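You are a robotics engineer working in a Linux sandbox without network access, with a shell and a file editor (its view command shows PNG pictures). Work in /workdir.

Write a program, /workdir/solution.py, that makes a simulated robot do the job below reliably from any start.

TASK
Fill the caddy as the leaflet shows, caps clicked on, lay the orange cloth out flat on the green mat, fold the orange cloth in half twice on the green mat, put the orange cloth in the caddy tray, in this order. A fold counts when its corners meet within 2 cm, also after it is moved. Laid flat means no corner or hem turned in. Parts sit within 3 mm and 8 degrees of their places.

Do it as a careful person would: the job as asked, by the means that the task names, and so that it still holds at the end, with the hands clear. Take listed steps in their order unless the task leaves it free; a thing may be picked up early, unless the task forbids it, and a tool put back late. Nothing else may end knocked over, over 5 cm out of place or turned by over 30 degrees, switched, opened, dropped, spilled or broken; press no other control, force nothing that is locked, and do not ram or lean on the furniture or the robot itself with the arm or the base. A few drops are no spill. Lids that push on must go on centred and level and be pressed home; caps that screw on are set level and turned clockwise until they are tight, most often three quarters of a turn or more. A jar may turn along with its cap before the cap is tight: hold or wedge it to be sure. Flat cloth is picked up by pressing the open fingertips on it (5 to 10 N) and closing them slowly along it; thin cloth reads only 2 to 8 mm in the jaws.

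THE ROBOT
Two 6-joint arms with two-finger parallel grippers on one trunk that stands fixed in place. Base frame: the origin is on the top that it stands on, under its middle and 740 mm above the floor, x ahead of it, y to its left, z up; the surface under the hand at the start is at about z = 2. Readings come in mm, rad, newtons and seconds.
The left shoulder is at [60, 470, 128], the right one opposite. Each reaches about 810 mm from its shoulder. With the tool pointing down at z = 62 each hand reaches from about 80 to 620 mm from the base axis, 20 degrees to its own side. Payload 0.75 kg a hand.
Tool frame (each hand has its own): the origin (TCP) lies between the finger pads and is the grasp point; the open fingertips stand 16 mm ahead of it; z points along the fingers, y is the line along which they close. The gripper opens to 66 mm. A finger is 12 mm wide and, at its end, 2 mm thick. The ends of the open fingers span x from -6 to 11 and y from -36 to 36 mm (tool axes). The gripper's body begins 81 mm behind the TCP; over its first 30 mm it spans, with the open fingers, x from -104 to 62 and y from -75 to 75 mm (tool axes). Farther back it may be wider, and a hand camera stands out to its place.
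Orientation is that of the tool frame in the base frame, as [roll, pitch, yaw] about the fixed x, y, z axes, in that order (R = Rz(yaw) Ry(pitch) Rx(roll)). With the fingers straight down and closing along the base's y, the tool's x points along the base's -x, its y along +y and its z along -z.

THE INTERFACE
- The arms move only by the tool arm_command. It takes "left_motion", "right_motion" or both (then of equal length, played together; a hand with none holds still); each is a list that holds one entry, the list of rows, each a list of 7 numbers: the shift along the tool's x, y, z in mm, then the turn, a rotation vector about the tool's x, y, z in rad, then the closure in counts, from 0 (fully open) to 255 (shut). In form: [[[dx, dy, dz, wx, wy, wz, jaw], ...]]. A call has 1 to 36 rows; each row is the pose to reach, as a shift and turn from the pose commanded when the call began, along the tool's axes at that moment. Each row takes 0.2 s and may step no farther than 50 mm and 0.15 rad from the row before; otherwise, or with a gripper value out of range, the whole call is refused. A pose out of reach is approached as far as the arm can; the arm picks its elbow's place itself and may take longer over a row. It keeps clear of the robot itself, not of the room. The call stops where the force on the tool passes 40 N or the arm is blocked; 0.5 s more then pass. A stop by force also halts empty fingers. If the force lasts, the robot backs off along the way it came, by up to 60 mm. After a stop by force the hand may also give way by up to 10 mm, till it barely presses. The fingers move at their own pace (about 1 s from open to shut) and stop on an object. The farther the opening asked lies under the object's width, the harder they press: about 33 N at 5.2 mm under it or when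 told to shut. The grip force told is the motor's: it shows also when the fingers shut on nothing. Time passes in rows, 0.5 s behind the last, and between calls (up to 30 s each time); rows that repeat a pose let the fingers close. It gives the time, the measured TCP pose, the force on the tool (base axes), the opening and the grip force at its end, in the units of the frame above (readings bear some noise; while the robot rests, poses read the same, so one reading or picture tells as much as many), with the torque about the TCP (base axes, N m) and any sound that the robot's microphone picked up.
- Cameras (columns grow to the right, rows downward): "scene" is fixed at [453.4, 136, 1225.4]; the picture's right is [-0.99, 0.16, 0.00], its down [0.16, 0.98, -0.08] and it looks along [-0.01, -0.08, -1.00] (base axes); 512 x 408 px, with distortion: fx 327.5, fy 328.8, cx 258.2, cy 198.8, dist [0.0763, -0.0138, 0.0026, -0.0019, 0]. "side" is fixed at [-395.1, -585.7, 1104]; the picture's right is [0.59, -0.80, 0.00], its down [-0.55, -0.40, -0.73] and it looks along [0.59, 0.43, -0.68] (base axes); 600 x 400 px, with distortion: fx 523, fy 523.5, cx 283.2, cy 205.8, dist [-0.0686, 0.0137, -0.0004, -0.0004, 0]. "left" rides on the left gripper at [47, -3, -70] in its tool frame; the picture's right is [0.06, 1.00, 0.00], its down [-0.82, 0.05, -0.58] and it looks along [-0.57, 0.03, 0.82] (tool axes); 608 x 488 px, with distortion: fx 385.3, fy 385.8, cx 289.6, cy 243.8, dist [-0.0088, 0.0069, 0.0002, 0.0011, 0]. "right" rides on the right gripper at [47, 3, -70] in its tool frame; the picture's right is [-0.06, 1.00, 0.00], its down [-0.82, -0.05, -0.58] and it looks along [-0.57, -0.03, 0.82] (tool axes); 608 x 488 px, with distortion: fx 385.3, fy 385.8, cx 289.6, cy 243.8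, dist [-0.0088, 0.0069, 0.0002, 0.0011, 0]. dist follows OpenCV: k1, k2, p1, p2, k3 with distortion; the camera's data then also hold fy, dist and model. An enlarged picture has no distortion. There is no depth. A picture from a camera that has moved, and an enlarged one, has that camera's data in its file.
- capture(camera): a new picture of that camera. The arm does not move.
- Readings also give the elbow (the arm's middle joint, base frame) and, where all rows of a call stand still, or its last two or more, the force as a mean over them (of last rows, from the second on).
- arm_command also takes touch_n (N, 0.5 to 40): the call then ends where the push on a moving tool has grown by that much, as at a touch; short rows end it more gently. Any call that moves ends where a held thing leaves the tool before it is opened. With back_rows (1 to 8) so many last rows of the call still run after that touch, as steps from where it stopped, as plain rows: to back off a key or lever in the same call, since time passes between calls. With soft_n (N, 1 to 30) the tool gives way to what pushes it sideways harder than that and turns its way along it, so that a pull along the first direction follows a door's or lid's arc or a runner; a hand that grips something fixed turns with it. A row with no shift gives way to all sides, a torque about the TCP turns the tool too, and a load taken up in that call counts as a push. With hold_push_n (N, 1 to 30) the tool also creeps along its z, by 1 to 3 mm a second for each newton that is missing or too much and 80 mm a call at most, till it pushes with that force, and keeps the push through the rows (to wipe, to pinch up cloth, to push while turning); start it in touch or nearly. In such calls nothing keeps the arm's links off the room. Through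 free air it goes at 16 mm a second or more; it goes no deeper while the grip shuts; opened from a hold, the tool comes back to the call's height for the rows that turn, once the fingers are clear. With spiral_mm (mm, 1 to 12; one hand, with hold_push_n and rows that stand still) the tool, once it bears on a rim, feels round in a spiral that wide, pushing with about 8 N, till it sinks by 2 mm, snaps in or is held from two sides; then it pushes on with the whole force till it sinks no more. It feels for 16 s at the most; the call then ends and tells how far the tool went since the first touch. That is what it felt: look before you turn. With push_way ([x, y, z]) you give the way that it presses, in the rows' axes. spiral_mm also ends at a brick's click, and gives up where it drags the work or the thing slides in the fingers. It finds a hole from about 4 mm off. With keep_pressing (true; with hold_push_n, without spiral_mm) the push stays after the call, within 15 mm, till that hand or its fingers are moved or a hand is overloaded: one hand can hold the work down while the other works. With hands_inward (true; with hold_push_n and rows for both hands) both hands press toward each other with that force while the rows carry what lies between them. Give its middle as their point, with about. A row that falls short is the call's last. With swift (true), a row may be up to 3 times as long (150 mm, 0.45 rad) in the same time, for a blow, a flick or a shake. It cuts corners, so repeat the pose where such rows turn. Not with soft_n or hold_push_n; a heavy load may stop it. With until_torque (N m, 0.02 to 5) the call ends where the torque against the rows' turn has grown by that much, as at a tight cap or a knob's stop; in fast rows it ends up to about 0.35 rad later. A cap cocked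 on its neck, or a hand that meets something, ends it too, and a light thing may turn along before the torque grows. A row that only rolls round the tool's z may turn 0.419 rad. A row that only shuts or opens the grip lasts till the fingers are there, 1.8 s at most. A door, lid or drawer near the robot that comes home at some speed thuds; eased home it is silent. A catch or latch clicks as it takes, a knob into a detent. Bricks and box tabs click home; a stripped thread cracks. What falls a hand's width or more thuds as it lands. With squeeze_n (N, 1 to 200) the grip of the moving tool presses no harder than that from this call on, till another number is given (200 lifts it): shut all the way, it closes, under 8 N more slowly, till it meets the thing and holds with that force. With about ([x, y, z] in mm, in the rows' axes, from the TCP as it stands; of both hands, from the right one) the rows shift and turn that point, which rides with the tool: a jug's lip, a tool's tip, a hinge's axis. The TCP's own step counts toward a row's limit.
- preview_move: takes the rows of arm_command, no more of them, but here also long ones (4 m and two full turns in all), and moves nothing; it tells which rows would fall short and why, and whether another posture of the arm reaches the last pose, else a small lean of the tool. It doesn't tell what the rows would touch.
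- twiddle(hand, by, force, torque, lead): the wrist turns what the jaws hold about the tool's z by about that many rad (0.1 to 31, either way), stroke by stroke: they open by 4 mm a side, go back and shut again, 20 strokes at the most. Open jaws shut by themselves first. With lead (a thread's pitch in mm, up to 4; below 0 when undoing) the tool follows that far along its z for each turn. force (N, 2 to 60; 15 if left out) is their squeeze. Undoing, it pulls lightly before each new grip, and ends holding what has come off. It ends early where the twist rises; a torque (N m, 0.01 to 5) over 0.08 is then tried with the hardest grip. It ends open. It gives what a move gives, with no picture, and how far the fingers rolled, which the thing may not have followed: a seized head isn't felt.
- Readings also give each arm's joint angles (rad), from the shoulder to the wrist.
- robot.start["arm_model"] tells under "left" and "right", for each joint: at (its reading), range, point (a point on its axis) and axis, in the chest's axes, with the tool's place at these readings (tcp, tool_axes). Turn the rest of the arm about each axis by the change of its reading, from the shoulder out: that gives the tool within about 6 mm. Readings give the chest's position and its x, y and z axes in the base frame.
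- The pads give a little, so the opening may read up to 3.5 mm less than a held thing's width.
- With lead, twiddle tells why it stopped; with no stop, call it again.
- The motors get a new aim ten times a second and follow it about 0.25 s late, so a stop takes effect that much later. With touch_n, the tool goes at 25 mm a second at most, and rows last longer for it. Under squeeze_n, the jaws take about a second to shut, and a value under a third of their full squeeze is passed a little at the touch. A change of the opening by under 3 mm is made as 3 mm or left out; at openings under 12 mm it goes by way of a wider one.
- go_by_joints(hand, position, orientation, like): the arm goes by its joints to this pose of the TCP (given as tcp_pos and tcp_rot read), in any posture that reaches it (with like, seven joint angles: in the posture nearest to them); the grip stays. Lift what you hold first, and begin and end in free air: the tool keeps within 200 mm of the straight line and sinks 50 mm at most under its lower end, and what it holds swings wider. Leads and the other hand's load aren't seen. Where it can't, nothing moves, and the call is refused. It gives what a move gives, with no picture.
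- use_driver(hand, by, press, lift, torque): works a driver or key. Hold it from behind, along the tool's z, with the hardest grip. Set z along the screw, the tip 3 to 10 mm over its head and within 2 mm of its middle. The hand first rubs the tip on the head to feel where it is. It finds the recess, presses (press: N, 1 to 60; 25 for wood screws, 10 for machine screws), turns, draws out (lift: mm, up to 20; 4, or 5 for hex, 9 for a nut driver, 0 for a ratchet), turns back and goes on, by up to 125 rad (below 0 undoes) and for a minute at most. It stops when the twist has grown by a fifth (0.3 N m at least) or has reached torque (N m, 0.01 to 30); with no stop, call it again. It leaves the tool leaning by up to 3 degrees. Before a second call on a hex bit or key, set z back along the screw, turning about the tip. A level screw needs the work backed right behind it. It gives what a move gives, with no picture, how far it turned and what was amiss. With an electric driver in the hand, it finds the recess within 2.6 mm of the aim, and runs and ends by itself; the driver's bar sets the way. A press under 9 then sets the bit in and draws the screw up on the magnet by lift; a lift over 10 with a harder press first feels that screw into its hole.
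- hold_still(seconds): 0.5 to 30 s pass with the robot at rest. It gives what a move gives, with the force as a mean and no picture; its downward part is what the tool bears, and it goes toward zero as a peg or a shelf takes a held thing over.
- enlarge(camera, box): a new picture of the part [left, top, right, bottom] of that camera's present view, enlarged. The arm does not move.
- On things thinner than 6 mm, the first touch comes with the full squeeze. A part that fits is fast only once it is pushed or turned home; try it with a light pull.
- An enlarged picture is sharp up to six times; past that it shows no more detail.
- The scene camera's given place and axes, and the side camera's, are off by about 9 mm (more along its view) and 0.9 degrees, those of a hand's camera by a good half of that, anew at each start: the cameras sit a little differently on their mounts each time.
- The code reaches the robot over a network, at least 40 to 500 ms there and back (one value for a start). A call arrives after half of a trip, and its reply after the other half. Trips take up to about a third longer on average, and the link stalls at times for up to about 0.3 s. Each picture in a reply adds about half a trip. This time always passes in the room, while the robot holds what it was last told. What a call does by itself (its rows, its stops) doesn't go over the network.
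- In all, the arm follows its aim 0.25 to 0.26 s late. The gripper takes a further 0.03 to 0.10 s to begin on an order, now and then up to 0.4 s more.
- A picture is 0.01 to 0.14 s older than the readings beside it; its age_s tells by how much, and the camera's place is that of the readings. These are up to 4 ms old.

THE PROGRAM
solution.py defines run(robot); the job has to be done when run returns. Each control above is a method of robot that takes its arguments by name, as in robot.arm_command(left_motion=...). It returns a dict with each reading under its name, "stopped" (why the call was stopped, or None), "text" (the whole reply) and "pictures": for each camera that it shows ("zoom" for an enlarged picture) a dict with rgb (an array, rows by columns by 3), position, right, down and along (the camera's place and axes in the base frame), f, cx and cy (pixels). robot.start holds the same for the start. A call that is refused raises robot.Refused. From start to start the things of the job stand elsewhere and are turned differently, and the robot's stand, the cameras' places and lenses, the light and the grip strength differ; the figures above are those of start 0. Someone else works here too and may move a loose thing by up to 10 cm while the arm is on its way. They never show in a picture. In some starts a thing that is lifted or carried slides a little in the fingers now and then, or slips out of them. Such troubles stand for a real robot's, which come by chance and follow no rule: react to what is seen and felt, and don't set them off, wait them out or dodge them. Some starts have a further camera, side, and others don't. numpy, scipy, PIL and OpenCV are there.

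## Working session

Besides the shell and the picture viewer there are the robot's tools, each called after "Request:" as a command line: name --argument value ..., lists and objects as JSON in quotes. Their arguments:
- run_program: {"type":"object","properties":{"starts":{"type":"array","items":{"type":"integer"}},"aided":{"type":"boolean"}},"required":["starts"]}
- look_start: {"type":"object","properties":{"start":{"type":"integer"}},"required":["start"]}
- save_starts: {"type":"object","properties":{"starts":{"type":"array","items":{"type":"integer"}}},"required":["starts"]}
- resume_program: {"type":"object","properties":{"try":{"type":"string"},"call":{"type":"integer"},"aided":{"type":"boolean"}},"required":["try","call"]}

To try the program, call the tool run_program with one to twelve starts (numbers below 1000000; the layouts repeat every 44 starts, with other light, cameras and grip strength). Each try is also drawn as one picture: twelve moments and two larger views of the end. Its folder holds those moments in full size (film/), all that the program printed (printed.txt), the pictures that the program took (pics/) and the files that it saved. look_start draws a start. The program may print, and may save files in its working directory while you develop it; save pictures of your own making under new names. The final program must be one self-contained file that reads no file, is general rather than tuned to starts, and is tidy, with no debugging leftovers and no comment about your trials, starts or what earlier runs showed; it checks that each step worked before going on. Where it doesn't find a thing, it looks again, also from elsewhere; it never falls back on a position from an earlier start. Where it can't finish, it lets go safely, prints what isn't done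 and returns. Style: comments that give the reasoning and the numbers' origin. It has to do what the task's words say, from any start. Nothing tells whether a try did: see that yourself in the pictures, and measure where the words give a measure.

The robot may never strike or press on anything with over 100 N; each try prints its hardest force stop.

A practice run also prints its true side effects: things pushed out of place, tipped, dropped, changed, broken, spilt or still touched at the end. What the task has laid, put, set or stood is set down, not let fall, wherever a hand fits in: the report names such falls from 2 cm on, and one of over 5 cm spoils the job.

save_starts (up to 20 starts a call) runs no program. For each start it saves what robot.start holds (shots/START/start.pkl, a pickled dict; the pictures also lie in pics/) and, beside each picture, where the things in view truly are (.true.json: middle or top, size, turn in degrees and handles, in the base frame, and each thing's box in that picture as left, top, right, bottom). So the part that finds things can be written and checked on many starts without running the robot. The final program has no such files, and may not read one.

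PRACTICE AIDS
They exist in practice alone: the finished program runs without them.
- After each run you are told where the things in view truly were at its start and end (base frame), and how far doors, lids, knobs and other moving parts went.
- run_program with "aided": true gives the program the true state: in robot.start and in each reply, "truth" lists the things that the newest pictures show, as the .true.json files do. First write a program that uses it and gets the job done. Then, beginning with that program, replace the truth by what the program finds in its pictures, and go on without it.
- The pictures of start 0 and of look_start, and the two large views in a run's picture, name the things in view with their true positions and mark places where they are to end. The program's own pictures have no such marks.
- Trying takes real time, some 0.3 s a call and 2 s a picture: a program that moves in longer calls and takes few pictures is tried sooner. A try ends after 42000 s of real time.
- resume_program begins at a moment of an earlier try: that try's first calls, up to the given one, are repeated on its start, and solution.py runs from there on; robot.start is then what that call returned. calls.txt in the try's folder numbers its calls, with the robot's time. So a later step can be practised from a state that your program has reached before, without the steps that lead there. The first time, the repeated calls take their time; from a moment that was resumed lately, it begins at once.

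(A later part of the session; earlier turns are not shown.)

```bash
cd /workdir && cat src/dev.py src/devk.py src/devc.py x40.py x41.py final.py mk.sh; cat f3.py
```

```text
# ---- dev only ----
import builtins, pickle, time, traceback
np.set_printoptions(suppress=True,linewidth=200,precision=1)
def print(*a):
    with open('out.txt','a') as f: builtins.print(*a,file=f)
class Spy:
    def __init__(s,robot):
        s._r=robot; s.start=robot.start; s.Refused=robot.Refused; s.log=[]; s.t0=time.time(); s.last=robot.start; s.truth={}; s.npic=0; s.quiet=False
        s.note(robot.start); s.my=s.truth['green mat']['top'][1] if 'green mat' in s.truth else None
    def note(s,r):
        T=r.get('truth') or []
        for t in (T['things'] if isinstance(T,dict) else T): s.truth[t['name']]=t
    def __getattr__(s,k):
        f=getattr(s._r,k)
        def g(**kw):
            r=f(**kw); s.note(r)
            d={a:v for a,v in r.items() if a!='pictures'}; d.update(call=k,kw=kw,wall=time.time()-s.t0); s.log.append(d)
            if 'time_s' in r: s.last=r
            if k=='go_by_joints' and not s.quiet: print(f"  #{len(s.log)} t={r['time_s']} gbj {kw['hand']}",np.array(r[kw['hand']+'_tcp_pos'])-kw['position'],r['stopped'])
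            if k=='arm_command' and not s.quiet:
                o={a:v for a,v in kw.items() if 'motion' not in a}
                for h in ('left','right'):
                    if h+'_motion' in kw:
                        arm=getattr(DEV['rig'],h); arm.read(r); p=arm.pose[0]; m=kw[h+'_motion'][0]
                        print(f"  #{len(s.log)} t={r['time_s']} w={time.time()-s.t0:.0f} {h[0]} n={len(m)} jaw={m[-1][6]} p={p} err={(p-arm.target[0]) if arm.target else ''} F={r[h+'_wrist_force']} wd={r[h+'_width']} {o or ''}")
            if r.get('stopped'): print(f'     #{len(s.log)} TEXT',r['stopped'][:160])
            if 'heard' in r: print(f'     #{len(s.log)} SOUND',r['heard'])
            return r
        return g
DEV={}
def tw(p):
    """true base frame -> my frame"""
    rig=DEV['rig']; return rig.mat.world(np.array(p,float)-[374,rig.robot.my,0])
def tcloth(tag=''):
    c=DEV['rig'].robot.truth['orange cloth']; C=tw(c['own_corners'])
    if tag: print('  CLOTH',tag,C.round().astype(int).tolist(),c['lies_open'],c['top_z'])
    return C
def film(name,P,half=260):
    rig=DEV['rig']; r=rig.robot
    if name not in rig.fixed_cameras: return
    c=Camera(r.start['pictures'][name]); u=c.project(np.array(P,float)); k=half*c.focus[0]/c.depth(P); H,W=c.rgb.shape[:2]
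    r.enlarge(camera=name,box=[int(v) for v in (max(0,u[0]-k*W/H),max(0,u[1]-k),min(W,u[0]+k*W/H),min(H,u[1]+k))])
_lf=Rig.learn_from
def _learn_from(self,arm,camera):
    n=len(arm.sightings); c=_lf(self,arm,camera)
    if len(arm.sightings)>n:
        s=arm.sightings[-1][1]; d=s.change[:3]+np.cross(s.change[3:6],arm.pose[0]-s.camera.position)
        print(f'  #{len(self.robot.log)} sight {arm.name} n={s.count} share={s.share:.2f} tip moved {d} rot {length(s.change[3:6])*57.3:.2f}')
    else: print(f'  #{len(self.robot.log)} no sighting {arm.name}')
    return c
Rig.learn_from=_learn_from
def dev_run(robot,job):
    spy=Spy(robot); rig=DEV['rig']=Rig(spy)
    try: job(rig)
    except Exception: print(traceback.format_exc())
    finally: pickle.dump(spy.log,open('log.pkl','wb'))
def save_outline(o,tag,marks=()):
    """plan picture of an outline + its cameras, for offline work"""
    C=tcloth(); n=len(DEV['rig'].robot.log)+DEV.get('base',0); save_state()
    pickle.dump(dict(cams=[{k:v for k,v in c.__dict__.items() if k!="smooth"} for c in o.cameras],around=o.origin+330,C=C,mat=DEV['rig'].mat.place,tag=tag,marks=marks),open(f'o{n:03d}.pkl','wb'))
def save_state():
    rig=DEV['rig']; keep=lambda o,drop:{k:v for k,v in o.__dict__.items() if k not in drop}
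    pickle.dump(dict(arms=[dict(keep(a,('sightings','lens')),sightings=[(q,dict(equations=s.equations,places=s.places,pose=(s.camera.position,s.camera.axes))) for q,s in a.sightings]) for a in rig.arms],
        mat=rig.mat.place,anchor=rig.landmarks[0].place,caddy=rig.caddy.place,empty=rig.caddy.empty,my=rig.robot.my,truth=rig.robot.truth),open(f's{len(rig.robot.log)+DEV.get("base",0):03d}.pkl','wb'))
def resume_run(robot,job,run,call):
    import types
    st=pickle.load(open(f'/workdir/runs/{run}/s{call:03d}.pkl','rb')); import os; p=f'/workdir/runs/{run}/start.pkl'; start=pickle.load(open(p if os.path.exists(p) else f'/workdir/shots/{int(run.split("start")[1])%44}/start.pkl','rb'))
    spy=Spy(robot); spy.start=start; spy.truth=st['truth']; spy.my=st['my']; rig=DEV['rig']=Rig(spy); DEV['base']=call
    rig.caddy=Caddy(st['caddy']); rig.caddy.empty=st['empty']; rig.mat=Mat(st['mat'],rig.caddy); rig.mat.loose=.5; rig.surveyed=True; an=Caddy(st.get('anchor',st['caddy'])); an.stale=True; rig.landmarks=[an,rig.mat]
    for a,d in zip(rig.arms,st['arms']):
        a.__dict__.update(d); a.gains=d.get('gains'); a.sightings=[(q,types.SimpleNamespace(equations=s['equations'],places=s['places'],camera=a.lens.placed(*s['pose']))) for q,s in d['sightings']]
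    try: job(rig)
    except Exception: print(traceback.format_exc())
    finally: pickle.dump(spy.log,open('log.pkl','wb'))


# ---- dev: cloth notes ----
def _cnote(self,tag,o=None,pair=()):
    rig=self.rig; r=rig.robot
    if 'orange cloth' in r.truth:
        c=r.truth['orange cloth']; C=tw(c['own_corners']); t=f"{C.round().astype(int).tolist()} {c['lies_open']} {c['top_z']}"
    else: C=np.zeros((4,3)); t=''
    extra=' '.join('c%d:%.0f/%.2f'%(np.argmin(length(C-v.place)),length(C-v.place).min(),v.belief) for v in pair)
    print(f"K #{len(r.log)+DEV.get('base',0)} t={r.last.get('time_s',0):.0f} w={time.time()-r.t0:.0f} |{tag} {extra}| {[a.width for a in rig.arms]} |{t}")
    if o is not None and not DEV.get('dry'):
        n=len(r.log)+DEV.get('base',0); save_state()
        pickle.dump(dict(cams=[{k:v for k,v in c.__dict__.items() if k!="smooth"} for c in o.cameras],around=o.origin+330,C=C,mat=rig.mat.place,tag=tag,marks=[(v.place,v.place) for v in pair]),open(f'o{n:03d}.pkl','wb'))
ClothHands.note=_cnote
def _shot(self,tag,*arms):
    if DEV.get('shots',1):
        for a in arms: self.rig.picture(a)
    self.note(tag+' '+' '.join(str(tip_of(a).round().astype(int)).replace(' ',',') for a in self.rig.arms))
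ClothHands.shot=_shot
_cn=ClothHands.note
def _cnote2(self,tag,o=None,pair=()):
    _cn(self,tag,o,pair)
    if tag.startswith('taut') and DEV.get('hangs') and not DEV.get('dry'):
        P=(tip_of(self.rig.left)+tip_of(self.rig.right))/2-120*Z
        film('side' if 'side' in self.rig.fixed_cameras else 'scene',P,220)
ClothHands.note=_cnote2
def _cnote3(self,tag,o=None,pair=()):
    _cnote2(self,tag,o,pair)
    if tag.startswith(('trail','pair','smooth')) and not DEV.get('dry') and time.time()-self.rig.robot.t0>DEV.get('cap',1e9): raise Trouble('dev cap')
ClothHands.note=_cnote3
# ---- dev: caddy notes ----
NAMES=dict(zip(['spray','putty pot','swab tube','teal cap','purple cap','black cap','brush'],['screen spray','putty pot','yellow swab tube','teal spray cap','purple pot cap','black tube cap','red dust brush']))
SHOTS=[]
def tpart(p):
    t=DEV['rig'].robot.truth.get(NAMES[p.name])
    return (np.full(3,np.nan),None) if t is None else (tw(t['centre'])-Z*p.height/2,t.get('tilt'))
def _cnote(B,tag,part,*a):
    rig=B.rig; n=len(rig.robot.log)+DEV.get('base',0); f2=lambda v:np.array2string(np.asarray(v),precision=2); t=f'#{n} t={rig.robot.last.get("time_s")} {tag} {part and part.name}'
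    tr=tpart(part) if part else None
    if tag=='found': print(t,[(p.name[:3],None if p.foot is None else length(p.foot-tpart(p)[0]).round(1).item()) for p in B.parts if not p.done])
    elif tag in('pick','put'): print(t.upper(),part.foot,'lean %.2f head %.2f gap %.1f'%(a[0].lean,a[0].heading,a[0].gap))
    elif tag=='spot': print('  ',t,'moved',f2(a[0].pose[0]-part.foot),'vs true',a[0].pose[0]-tr[0],tr[1],a[0].count,'%.2f'%a[0].share)
    elif tag=='load': print('  ',t,'moved',f2((a[0].pose[0]-B.load_pose()[0])@B.arm.pose[1]),'tilt',(a[0].pose[1]-B.load_pose()[1])@B.arm.pose[1][:,:2]*57.3,'vs true',a[0].pose[0]-tr[0],tr[1],[round(float(f.share),2) for f in a[2]],'w',B.arm.width)
    elif tag=='well': print('  ',t,None if a[0] is None else f2(a[0]-rig.caddy.well(part.well)))
    elif tag in('hover','peck','in'): print('  ',t,f2(a[0]),'F',B.arm.force)
    elif tag=='press': print('  ',t,a[0],a[1].get('heard'),a[2],'true',tr[0]-tpart(part.on)[0],tr[1],tpart(part.on)[1],'F',B.arm.force)
    else: print(t,*a)
CaddyWork.note=_cnote
def run(robot):
    pickle.dump(dict(robot.start),open('start.pkl','wb'))
    spy=Spy(robot); spy.quiet=True; DEV['shots']=1; DEV['cap']=CAP; job=Job(spy); DEV['rig']=job.rig
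    try:
        try:
            if CLOTH_ONLY: job.rig.survey(); job.rig.caddy.empty=set(); job.put_cloth_away()
            else: job.do()
            print('DONE')
        except Exception: print(traceback.format_exc()); print('NOTDONE',job.step)
        job.leave()
    except Exception: print(traceback.format_exc())
    finally: pickle.dump(spy.log,open('log.pkl','wb'))
CAP=6300; CLOTH_ONLY=False
def job(rig):
    F=Folding(rig); arm=rig.right; L=rig.left; rig.robot.quiet=True
    def T(): return tw(rig.robot.truth['orange cloth']['own_corners'])
    def cured(tag):
        rig.picture(arm); C=T(); d=np.array([length(C[1]-C[k]).round() for k in (0,2,3)]); print(tag,'w',round(time.time()-rig.robot.t0),C[1],d); return d[2]>382
    C=T(); print('start',C[1]); out=unit(C[1]-C[3])
    def spot(a,tip): return tip,F.hand_at(a,tip,yaw_along(out,a.heading(tip)),True)[1]
    pin=spot(L,at_height(C[1]-230*out,3)); s=spot(arm,at_height(C[1]-8*out,3))
    F.hover({L:F.eased(L,pin[0]+80*Z,pin[1]),arm:F.eased(arm,s[0]+80*Z,s[1])})
    F.touch({L:pin},0,8); rig.stay({L:L.jaw},rows=6,keep_pressing=True,hold_push_n=26,push_way=(L.aim[1].T@L.sinking_way()).tolist()); print("pin",tip_of(L),pin[0],L.force)
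    for force in (5,10,18):
        s=spot(arm,at_height(T()[1]-8*out,3))
        F.touch({arm:s},0,force)
        print('touch',force,'finger-T',(tip_of(arm)-T()[1])@out,tip_of(arm),T()[1],arm.force,L.force)
        F.slide({arm:((30+force*.7)*out,arm.jaw)},force)
        print('wiped',(tip_of(arm)-T()[1])@out,tip_of(arm),T()[1],arm.force,tip_of(L))
        F.lift([arm],30)
        if cured('lifted'): return
def run(robot): resume_run(robot,job,'055_start35',140)
"""clean build: final.py [out]"""
import re,glob,sys,ast
s=''.join(open(f).read() for f in sorted(glob.glob('/workdir/src/[a-z]_*.py')))
s=re.sub(r'    def note\(self, \*a\):\n        pass\n\n','',s)
s=''.join(l for l in s.splitlines(True) if not re.match(r'\s*(self|cloth)\.(note|shot|debug)\b',l))
ast.parse(s); assert not re.search(r'\.(note|shot|debug)\b',s)
open(sys.argv[1] if len(sys.argv)>1 else '/workdir/solution.py','w').write(s); print(len(s.splitlines()),'lines')
#!/bin/bash
# usage: mk.sh xN.py  -> solution.py (dev build)
cat src/[a-z]_*.py src/dev.py src/devc.py src/devk.py "$@" > solution.py && python3 -c "import ast;ast.parse(open('solution.py').read())"
# f3.py RUNS : corners by layer (L2,L3,L4 minus L1; along,inward,z) at each box check
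import sys,glob,re,numpy as np
def fmt(v): return '%3.0f%4.0f%3.0f'%tuple(v)
for r in sys.argv[1:]:
  for f in sorted(glob.glob(f'runs/{r}_start*/out.txt')):
    order=None;rows=[];prev=''
    for l in open(f):
        m=re.match(r'K #(\d+) .*?\|(.*?)\| (\[.*?\]) \|(\[\[.*\]\]) (\S+) (\S+)',l)
        if not m: continue
        C=np.array(eval(m[4]),float); tag=m[2].split()[0]
        if tag=='flat': order=[np.argmax(C@w) for w in([1,1,0],[1,-1,0],[-1,-1,0],[-1,1,0])]; rows.append([]); stage=0
        if tag=='box' and order is not None:
            K=C[order]
            if np.linalg.norm(K[:,None]-K,axis=-1).max()>200: rows[-1].append('F1 far'+fmt(K[1]-K[0])[:7]+' near'+fmt(K[2]-K[3])[:7]); continue
            tray=K[0,1]>0
            # along, inward
            d=K-K[0]; d[:,2]=K[:,2]
            if tray: a=np.array([-.2,-.98,0]); d=np.c_[d@a,d@np.cross([0,0,1],a),d[:,2]]
            rows[-1].append(('T' if tray else 'M')+('i' if prev=='ironed' else ' ')+'%3.0f['%np.linalg.norm(K[:,None]-K,axis=-1).max()+'|'.join(fmt(v) for v in d[1:])+']')
        if tag!='box': prev=tag if tag in('ironed','off') else prev
    for row in rows:
        if len(row)>1: print(f[5:-8].replace('_start',':').ljust(7),' '.join(row))
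```

```bash
cd /workdir && python3 f3.py 056 061 062 063 064 065 | cut -c1-230 | head -70
```

```text
061:46  F1 far  1  -1 near  3  -3 M  12[  3  -2  4| 12  -1  4|  4  -9  9] Mi 27[ 13  -1  3| 27  -4  3| 24 -12  7] T  15[ 10   5  5| 13   8  6| 10   1 10] Ti 26[  1   1  5|  0   3  6|  8  -0 30]
061:54  F1 far -7  -7 near -4   1 M  22[ -5  -6  3| 17  -3  6|  8  -9  5] Mi 41[ -4  -7  3| 25 -10  3| 36 -16  3]
061:66  F1 far  8  -1 near  8  -1 M 113[  8  -2  3|-90  54  4|  6  -3  4] Mi116[ 12  -2  3|-88  53  5| 13  -4  4] T 110[  4   3  6|-105   1  6|  0  -1  6] Ti111[  5   2  6|-106  -3  6|  1  -3  7]
061:70  F1 far -9   9 near  1   1 M  18[ -3   0  4|  9  -3  5|  0  -8 19] Mi 29[  1  -1  3| 24 -11  3| 24 -16  9] T  19[ -0   1  6| 18   4  5| 16  -1 16] Ti 31[ -0   2  6|  3 -13 13|  3  -5 35]
061:74  F1 far  3  -3 near  5   1 M  11[  3  -2  8|  7   8  6|  0   7  8] Mi 37[  4  -3  4| 37  -1  3| 32  -2  3] T  29[  1  -3  6| 27  10  5| 25   5  6] Ti 14[  2  -3  9| 13   4  5| 14  -1  5]
061:75  F1 far  0   1 near  3   2 M  17[  2   1  8|  5  16  7|  5   2 12] Mi 31[ 13  -4  3| 24   1  3| 28  -6 15]
061:76  F1 far -7  -1 near  2   3 M  11[ -2   0  4|  7   1  5|  5  -8  3] Mi 29[  7  -2  3| 22  -3  3| 26 -12  3] T  14[  1   2  5|  8  12  6| 11   8  7] Ti 12[  0   3  5|  2  12  6|  2   9  6]
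061:81  F1 far -4  -2 near  0   0 M 107[ -2   0  3|-86  63  4| -2  14  5] Mi113[  2   0  4|-88  68  4| -1  10  5] T 112[  2   2  6|-109  20  6|-16  10  7]
061:81  F1 far -1  -1 near  2  -1 M  23[  1  -5  3| 21   7  3| 17   9  7] Mi 32[  1  -5  3| 29   2  3| 32   0  3]
061:82  F1 far 15 -26 near  2   4 M  40[ 13 -26  3| 20 -34  3|  6 -39  9] Mi 58[ 14 -27  3| 37 -41  3| 31 -47 16]
061:84  F1 far  2  -3 near  5   3 M 111[  3  -3  7|-91  56  4| -1  -5  7] Mi120[  4  -4  4|-91  55  5|  8 -12  5] T 111[  1  -1  8|-109  -9  6| -0 -14  8] Ti113[  1  -2 10|-111 -13  6| -3 -19  7]
062:44  F1 far  3  -2 near  5   0 M  27[  6  -1  4| 19 -16  3| 22 -15  5] T  22[  3   2  6| 18 -13  5| 18 -12  7]
062:44  F1 far  2  -2 near  0  -2 M  40[  5  -4  3| 33 -23  7| 22 -23  4]
062:45  F1 far -4  -5 near  0   2 M  18[ -1  -4  4| 17  -4  3| 15  -8  5] T  13[  1  -2  6|  8   9  8|  8   6  9]
062:45  F1 far -3  -2 near -1   0 M  20[  1  -1  4| 17   0  6| -1  -8  7] T  17[  2   0  8|  7   7 11| -5  -5  8]
062:48  F1 far -1  -3 near  4   5 M  15[  0  -3  6| 12  -1  4| 12  -8  6] T  12[ -1  -0 11| -2  11 12| -2   5 13]
062:53  F1 far -7  -2 near  2   1 M  14[ -3  -1  3| 11   2  3|  3  -3  9] T  18[ -1  -0  6|  3   7  5| -9  -7 10]
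062:56  F1 far -2  -4 near -1   0 M  42[  8  -7  3| 30 -24  3| 32 -27  3] T  29[  3   1  6| 28   2  5| 29  -0  6]
062:58  F1 far  4  -4 near  2   0 M  31[  5  -5  3| 29  -9  3| 23 -19 11]
062:58  F1 far-14  -2 near-29   9 M  65[-12  -4  4| 42  17 13|-21   2  8]
062:63  F1 far  5  -3 near  7   3 M  18[  5  -3  4| 13  -5  3| 15  -7  9] T   5[  3   2  6|  3   1  7|  1  -1 10]
062:71  F1 far -2  -3 near  4   3 M  18[ -2  -4  4| 16  -7  3| 10 -14  9] T   6[ -2  -1  7|  2   0  7| -0  -4 11]
062:77  F1 far  4  29 near  6  -6 M  30[ 15  26  3| 18   0  3| 14   7 13] T  30[ -4  30  6|  3  12  5| -6  13 17]
062:79  F1 far -3  -1 near  7   3 M  17[  0   0  4| 15  -1  3| 15  -6  8] T  13[ -0   1  6|  1  12  8|  2  10 11]
062:85  F1 far -1   0 near  4   0 M  20[  2   1  4| 20   0  3| 19  -3  3] T   9[  1   1  6|  6   7  7|  5   3  8]
063:43  F1 far 12 -13 near  0   1 M  39[ 13 -14  3| 39  -6  3| 35 -12  3] T  36[ 16  -6  5| 36   4  5| 30  -3  5]
063:49  F1 far -6  -1 near  1   0 M  14[  0   0  4| 14   0  3|  3  -7  6]
063:50  F1 far  4  -6 near  4   3 M  20[  6  -4  5| 11  -7 15| 10 -10 17] T   7[  2  -1 10|  1  -2 13|  2  -5 13]
063:51  F1 far-11   0 near -3  20 M  43[ -6   0  5| 25  30  3| 15   5  7]
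063:52  F1 far -3   0 near  1  -1 M   9[  3   3  3|  8   2  3|  7  -5  3]
063:52  F1 far -3  -3 near -4   2 M  16[ -3  -2  3| 11 -10  3|  4 -12 12]
063:55  F1 far  5  -4 near  4   2 M  15[  6  -3  3| 14  -4  3| 13  -6  8] T   5[  3   1  5|  4   1  7|  2  -2  9]
063:57  F1 far  0   0 near  4  -1 M  10[  3   0  9|  5  -6 12|  3   2 11] T  17[  1   2 14|  1  -1 17|-13   7 11]
063:59  F1 far -2  -1 near  6   5 M  19[ -1   0  4| 15  10  3| 14   3  6] T  24[ -1   2  6| -1  23  8| -1  20 11]
063:60  F1 far -9  -3 near -3   4 M  29[ -8  -9  3|  2  -9  3|-18 -16 19] T  34[ -5 -10  6| -3  -4  6|-23 -19 21]
063:61  F1 far -8   0 near -7   0 M  24[  0  -1  5| 15 -18  3| -3 -14 18]
063:61  F1 far -4   0 near  1   2 M  26[ -1  -1  3| 20 -11  3| 21 -14  7]
063:77  F1 far -4   0 near  1   0 M   9[  0   1  3|  7  -3  3|  7   0  8] T   7[  1   2  6|  1   4  6| -2   5 10]
064:49  F1 far -3  -1 near  1   1 M  12[ -2  -1  4|  8  -2  3|  2  -8 11] T  16[ -1   1  7|  0   4  7|-10  -8  9]
064:59  F1 far -3  -4 near  3  -1 M  26[  1  -3  3|  3 -19  3|-10 -24  3]
064:60  F1 far  3  -2 near  5   4 M  10[  4  -1  3|  2  -3  7| -2  -6  9] T  16[  4   2  5|  0  -1  9| -9  -8 10]
064:65  F1 far  0  -2 near  6   0 M  33[  2  -2  4|-11 -25  3|-16 -29  3]
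064:68  F1 far -3 -17 near -3   2 M  26[ -5 -16  4|  5 -12  3|-14 -19 16] T  33[ -1 -15  7| -1 -11  8|-20 -25 17]
065:69  F1 far  1  -3 near  3   0 M  24[  3  -2  4|  6 -17  3|  1 -14 22] T  21[  1   1  6|  3 -11  5| -3 -10 23]
065:72  F1 far -2   3 near  3  -1 M  11[  1   2  4|  7  -3  3| -2  -7  8] T  16[  1   1  5|  2   0  6|-10  -7 13]
065:78  F1 far  0  -1 near  4   1 M  13[  1  -2  4|  6  -8  3|  3 -12  7] T   7[  1   1  6|  1  -2  6|  1  -5 10]
065:80  F1 far -8   7 near -3  -2 M  21[ -2   2  7|  7  -3  8| -8  -6 22] T  29[ -2   2 10|  3  -0 12|-19 -15 21]
065:83  F1 far  0  -5 near  3   0 M  22[  2  -3  4|  6  -8  4| -3 -11 22] T  21[  1   0  6| -1   4  9|-10   3 23]
065:86  F1 far -2  -6 near -2   0 M  17[ -1  -5  4| 10 -10  3|  2 -17  3] T  12[  0  -2  6|  3  -4  7| -3 -12  7]
065:90  F1 far  1  -2 near  1  -2 M  26[  2  -2  4| 22 -10  4| 22 -13  8]
065:92  F1 far -2  -1 near  2  -4 M  16[  1  -2  4|  5 -13  4| -1 -13 13] T  25[  1   0  6|  2  -6 10|-15 -15 16]
065:94  F1 far -1  -2 near -1  -1 M  18[  1  -1  4|  7 -13  3|  0  -7 18] T  20[  1   2  6|  1  -1  7|-12   8 19]
```

```bash
cd /workdir && cat src/a_core.py | sed -n 1,320p
```

```text
import contextlib
import copy
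import itertools
import re

import cv2
import numpy as np
from scipy.ndimage import binary_fill_holes, distance_transform_edt, gaussian_filter1d, map_coordinates
from scipy.optimize import least_squares
from scipy.spatial import cKDTree
from scipy.spatial.transform import Rotation

# ---------------------------------------------------------------------------
# Geometry.  Lengths are mm and angles rad; a pose is (position, axes as columns).
# ---------------------------------------------------------------------------

X, Y, Z = np.eye(3)


class Trouble(Exception):
    """A step could not be done, and trying on would not help."""


class Setback(Trouble):
    """An attempt went wrong, and another may go better."""


def merit(entry):
    """The key for choosing among tuples that begin with what each is worth."""
    return entry[0]


def turn(vector):
    return cv2.Rodrigues(np.asarray(vector, float))[0]


def turn_of(axes):
    return Rotation.from_matrix(axes).as_rotvec()


def unit(vector):
    vector = np.asarray(vector, float)
    return vector / (np.linalg.norm(vector, axis=-1, keepdims=True) + 1e-12)


def length(vector):
    return np.linalg.norm(vector, axis=-1)


def wrap(angle):
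    return (angle + np.pi) % (2 * np.pi) - np.pi


def level(angle):
    """The level unit vector with this bearing."""
    return np.array([np.cos(angle), np.sin(angle), 0.0])


def bearing(vector):
    return np.arctan2(vector[1], vector[0])


def at_height(point, z):
    return np.array([point[0], point[1], z], float)


def tool_axes(heading, lean=0.0, spin=0.0):
    """Fingers down, then leant to point along the heading, then rolled about themselves."""
    return turn(Z * heading) @ turn(-Y * lean) @ np.diag([-1.0, 1.0, -1.0]) @ turn(Z * spin)


def slant_of(axes):
    """The heading along which the fingers point, and their lean."""
    return bearing(axes[:, 2]), np.arccos(min(-axes[2, 2], 1))


def raised(pose, height):
    return pose[0] + height * Z, pose[1]


def between(first, last, share):
    return (first[0] + share * (last[0] - first[0]),
            first[1] @ turn(share * turn_of(first[1].T @ last[1])))


class Camera:
    """A picture with the lens and the pose that it was taken with."""

    def __init__(self, picture, gains=None):
        self.rgb = picture["rgb"] if gains is None else np.minimum(picture["rgb"] * gains, 255).round().astype(np.uint8)
        self.smooth = cv2.GaussianBlur(self.rgb.astype(np.float32), (0, 0), 0.7)
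        self.position = np.array(picture["position"], float)
        u, _, vt = np.linalg.svd(np.array([picture[k] for k in ("right", "down", "along")], float).T)
        self.axes = u @ vt
        self.focus = np.array([picture["f"], picture.get("fy", picture["f"])], float)
        self.middle = np.array([picture["cx"], picture["cy"]], float)
        self.dist = np.array(picture.get("dist", [0] * 5), float)

    def placed(self, position, axes):
        other = copy.copy(self)
        other.position, other.axes = position, axes
        return other

    def nudged(self, change):
        return self.placed(self.position + change[:3], turn(change[3:6]) @ self.axes)

    def depth(self, points):
        return (np.asarray(points) - self.position) @ self.axes[:, 2]

    def project(self, points):
        local = (np.asarray(points, float) - self.position) @ self.axes
        # The lens model holds only near the picture, so what lies far outside is pinned there.
        x, y = (np.clip(local[..., k] / np.maximum(local[..., 2], 1e-3), -1.5, 1.5) for k in (0, 1))
        k1, k2, p1, p2, k3 = self.dist
        r2 = x * x + y * y
        gain = 1 + r2 * (k1 + r2 * (k2 + r2 * k3))
        bent = np.stack([x * gain + 2 * p1 * x * y + p2 * (r2 + 2 * x * x),
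                         y * gain + p1 * (r2 + 2 * y * y) + 2 * p2 * x * y], -1)
        return bent * self.focus + self.middle

    def sees(self, points, margin=3):
        pixels = self.project(points)
        size = np.array(self.rgb.shape[1::-1])
        return (self.depth(points) > 20) & np.all((pixels >= margin) & (pixels <= size - 1 - margin), -1)

    def rays(self, pixels):
        matrix = np.array([[self.focus[0], 0, self.middle[0]], [0, self.focus[1], self.middle[1]], [0, 0, 1]])
        pixels = np.asarray(pixels, float)
        flat = cv2.undistortPoints(pixels.reshape(-1, 1, 2), matrix, self.dist).reshape(-1, 2)
        return (np.c_[flat, np.ones(len(flat))] @ self.axes.T).reshape(pixels.shape[:-1] + (3,))

    def on_plane(self, pixels, z):
        rays = self.rays(pixels)
        return self.position + rays * ((z - self.position[2]) / rays[..., 2])[..., None]


def sample(image, pixels, order=1):
    return map_coordinates(image, [pixels[..., 1], pixels[..., 0]], order=order, mode="nearest")


# ---------------------------------------------------------------------------
# One arm: its kinematics, and how the truth and the command differ from its readings.
# ---------------------------------------------------------------------------

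# Shoulder to elbow, elbow to wrist, wrist to TCP, the upper arm's kink and the joints' ranges,
# all from robot.start["arm_model"].  Joints: waist, shoulder, elbow, roll, pitch, roll.
UPPER_ARM, FOREARM, WRIST, KINK = 305.9, 300.0, 199.7, 0.1956
LOWEST = np.array([-3.0, -1.78, 0.20, -3.0, 0.05, -3.0])
HIGHEST = np.array([3.0, 1.21, 3.05, 3.0, 2.15, 3.0])
FLANGE = np.array([[0, 0, 1], [0, 1, 0], [-1, 0, 0.0]])
# A soft joint stops short of its command: by its give times the arm's weight on it (rad per
# kg m) and by its friction (rad).  Both are first guesses; Arm.learn() refines them.
GIVE = np.array([0, -0.018, -0.027, -0.3, 0, 0])
FRICTION = np.array([0.005, 0.010, 0.0105, 0.0035, 0.006, 0.007])
# How much each joint yields to a torque, against the others.
SOFTNESS = np.array([1, 1, 1.5, 4, 4, 4])
# How far each error of an arm is to be expected from zero.  The task's text gives "some
# millimetres and 2 to 6 degrees" at the tool, and 5 mm and half a degree for a hand's camera.
ERROR_SPREAD = np.r_[0.015, [0.03] * 5,     # the joints' zeros
                     0.05, 0.05, 0.1, 0.1,  # bending under weight, shoulder to wrist pitch
                     4, 4, 4, 0.01, 0.01,   # the foot's place and tilt
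                     4, 3, 5, [0.006] * 3]   # the camera on its mount


class Arm:
    def __init__(self, name, start):
        self.name = name
        self.shoulder = np.array(start["arm_model"][name]["point"][1], float) + [0, 0, start["chest position"][2]]
        self.errors = np.zeros(len(ERROR_SPREAD))
        # The left arm is the right one's mirror image, so three of its joints count backwards.
        self.signs = np.array([-1, 1, 1, -1, 1, -1]) if name == "left" else np.ones(6)
        self.jaw = 0
        self.read(start)
        self.way = np.zeros(6)
        self.lead = np.array([-FRICTION, 0 * FRICTION, FRICTION])
        self.goal = self.q
        self.aim = self.forward(self.q + GIVE * self.weight(self.q))
        self.aim_known = False
        self.target = None
        # The camera's mount as the task's text gives it: pitched by 35 degrees, rolled by 0.06 rad.
        roll = turn(Z * (-0.06 if name == "left" else 0.06))
        self.mount = (roll @ [47.0, 0, -70.0], roll @ turn(-Y * np.radians(35)) @ turn(Z * np.pi / 2))
        self.lens = Camera(start["pictures"][name])
        self.sightings, self.tips, self.gains = [], None, None

    def read(self, reply):
        self.reading = (np.array(reply[self.name + "_tcp_pos"], float),
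                        Rotation.from_euler("xyz", reply[self.name + "_tcp_rot"]).as_matrix())
        self.q = np.array(reply[self.name + "_joint angles"])[[0, 1, 3, 4, 5, 6]] * self.signs
        self.width = reply[self.name + "_width"]
        self.force = np.array(reply[self.name + "_wrist_force"], float)

    def links(self, q):
        """The tool's pose, and each joint's axis and a point on it."""
        waist = turn(Z * q[0])
        upper = waist @ turn(Y * (q[1] + KINK - np.pi / 2))
        fore = upper @ turn(Y * (q[2] - KINK))
        rolled = fore @ turn(X * q[3])
        hand = rolled @ turn(Y * q[4]) @ turn(X * q[5])
        elbow = self.shoulder + UPPER_ARM * upper[:, 0]
        wrist = elbow + FOREARM * fore[:, 0]
        return ((wrist + WRIST * hand[:, 0], hand @ FLANGE),
                np.array([Z, waist[:, 1], waist[:, 1], fore[:, 0], rolled[:, 1], hand[:, 0]]),
                np.array([self.shoulder, self.shoulder, elbow, wrist, wrist, wrist]))

    def forward(self, q):
        return self.links(q)[0]

    def inverse(self, pose):
        """The joints for a pose, with the wrist bent the way that it starts; None out of reach."""
        position, axes = pose
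        wrist = position - WRIST * axes[:, 2] - self.shoulder
        cosine = (wrist @ wrist - UPPER_ARM ** 2 - FOREARM ** 2) / (2 * UPPER_ARM * FOREARM)
        if abs(cosine) > 1.04:
            return None
        bend = np.arccos(np.clip(cosine, -1, 1))
        rise = (np.arctan2(wrist[2], np.hypot(wrist[0], wrist[1]))
                + np.arctan2(FOREARM * np.sin(bend), UPPER_ARM + FOREARM * np.cos(bend)))
        m = (turn(Z * bearing(wrist)) @ turn(Y * (bend - rise))).T @ axes @ FLANGE.T
        return np.array([bearing(wrist), np.pi / 2 - rise - KINK, bend + KINK, np.arctan2(m[1, 0], -m[2, 0]),
                         np.arccos(np.clip(m[0, 0], -1, 1)), np.arctan2(m[0, 1], m[0, 2])])

    def weight(self, q):
        """The arm's weight as a moment about each joint (kg m), from rough masses of its links."""
        (position, axes), joint_axes, points = self.links(q)
        centres = np.array([(points[1] + points[2]) / 2, (points[2] + points[3]) / 2, points[3],
                            position - 90 * axes[:, 2]])
        masses = np.array([1.0, 0.9, 0.3, 0.8]) * (np.array([2, 3, 5, 6]) > np.arange(6)[:, None])
        arms = masses @ centres - masses.sum(1)[:, None] * points
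        return (arms[:, 0] * joint_axes[:, 1] - arms[:, 1] * joint_axes[:, 0]) / 1000

    def joint_errors(self, q):
        return self.errors[:6] + np.r_[0, self.errors[6:10], 0] * self.weight(q)

    def truly(self, q):
        """Where the tool truly is when the joints read q."""
        position, axes = self.forward(q + self.joint_errors(q))
        tilt = turn([self.errors[13], self.errors[14], 0])
        return self.shoulder + self.errors[10:13] + tilt @ (position - self.shoulder), tilt @ axes

    def joints_for(self, pose, slack=0.0):
        """What the joints have to read for the tool to be truly at this pose; None out of reach.

        A joint that would pass its end by less than `slack` stays at that end.
        """
        tilt = turn([self.errors[13], self.errors[14], 0]).T
        true_q = self.inverse((self.shoulder + tilt @ (pose[0] - self.shoulder - self.errors[10:13]), tilt @ pose[1]))
        if true_q is None:
            return None
        q = true_q - self.joint_errors(true_q - self.errors[:6])
        return np.clip(q, LOWEST, HIGHEST) if np.all((q > LOWEST - slack) & (q < HIGHEST + slack)) else None

    def reaches(self, pose, elbow=0.45):
        """Whether the pose can be had with elbow and wrist bent; straight, they fall short of commands."""
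        q = self.joints_for(pose)
        return q is not None and q[2] > elbow and q[4] > 0.22

    def follows(self, poses):
        """Whether the tool can go through these poses along straight lines, with no joint passing its end."""
        plan = [self.joints_for(between(a, b, share), 0.05) for a, b in zip(poses, poses[1:]) for share in np.linspace(0, 1, 7)]
        return all(q is not None for q in plan) and np.abs(np.diff(plan, axis=0)).max() < 1.2

    def read_camera(self, camera):
        """A picture's own pose is free of the readings' noise, so it gives the joints best."""
        axes = camera.axes @ self.mount[1].T
        q = self.inverse((camera.position - axes @ self.mount[0], axes))
        if q is not None and np.abs(q - self.q).max() < 0.1:
            self.q = q

    def true_mount(self, errors=None):
        errors = self.errors if errors is None else errors
        return self.mount[0] + errors[15:18], turn(errors[18:21]) @ self.mount[1]

    def eye(self, pose):
        """The hand camera's pose when the tool is at this one."""
        offset, axes = self.true_mount()
        return pose[0] + pose[1] @ offset, pose[1] @ axes

    def eye_slopes(self, q):
        """How the hand camera shifts and turns with each of the arm's errors, as columns."""
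        pose, joint_axes, points = self.links(q + self.joint_errors(q))
        eye, none = self.eye(pose)[0], np.zeros((3, 3))
        joints = np.c_[np.cross(joint_axes, eye - points), joint_axes].T
        tilts = np.c_[np.cross([X, Y], eye - self.shoulder), [X, Y]].T
        return np.c_[joints, (joints * self.weight(q))[:, 1:5], np.r_[np.eye(3), none], tilts,
                     np.r_[pose[1], none], np.r_[none, pose[1]]]

    @property
    def pose(self):
        return self.truly(self.q)

    def heading(self, point):
        return bearing(np.asarray(point)[:2] - self.shoulder[:2])

    def sinking_way(self):
        """The way to shift the command so that the soft joints press straight down and don't wander."""
        (position, _), joint_axes, points = self.links(self.q)
        slopes = np.cross(joint_axes, position - points)
        # Friction holds part of the load, so that about 0.7 of the springs' give shows.
        return unit(0.7 * unit(-(SOFTNESS * slopes[:, 2]) @ slopes) - 0.3 * Z)

    def command_for(self, q):
        """The pose to command so that the joints go on to q, given the way that each goes."""
        change = q - self.goal
        self.way = np.where(np.abs(change) > 3e-4, np.sign(change), self.way)
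        self.goal = np.where(np.abs(change) > 3e-4, q, self.goal)
        return self.forward(q + GIVE * self.weight(q) + self.lead[self.way.astype(int) + 1, np.arange(6)])

    def learn(self, start_q):
        """After a free move: what is left to the goal corrects the command or the joints' leads."""
        short = self.goal - self.q
        if not self.aim_known:
            # Pressing shifts the command by an amount that isn't told, but doesn't turn it.
            self.aim = (self.aim[0] + self.reading[0] - self.forward(self.goal)[0], self.aim[1])
            self.aim_known = True
        elif np.abs(short).max() < 0.04:
            moved = np.abs(self.q - start_q) > 0.001
            self.lead[self.way.astype(int) + 1, np.arange(6)] += 0.6 * short * moved
            usual = np.outer([-1, 0, 1], FRICTION)
            self.lead = usual + np.clip(self.lead - usual, -0.015, 0.015)
```

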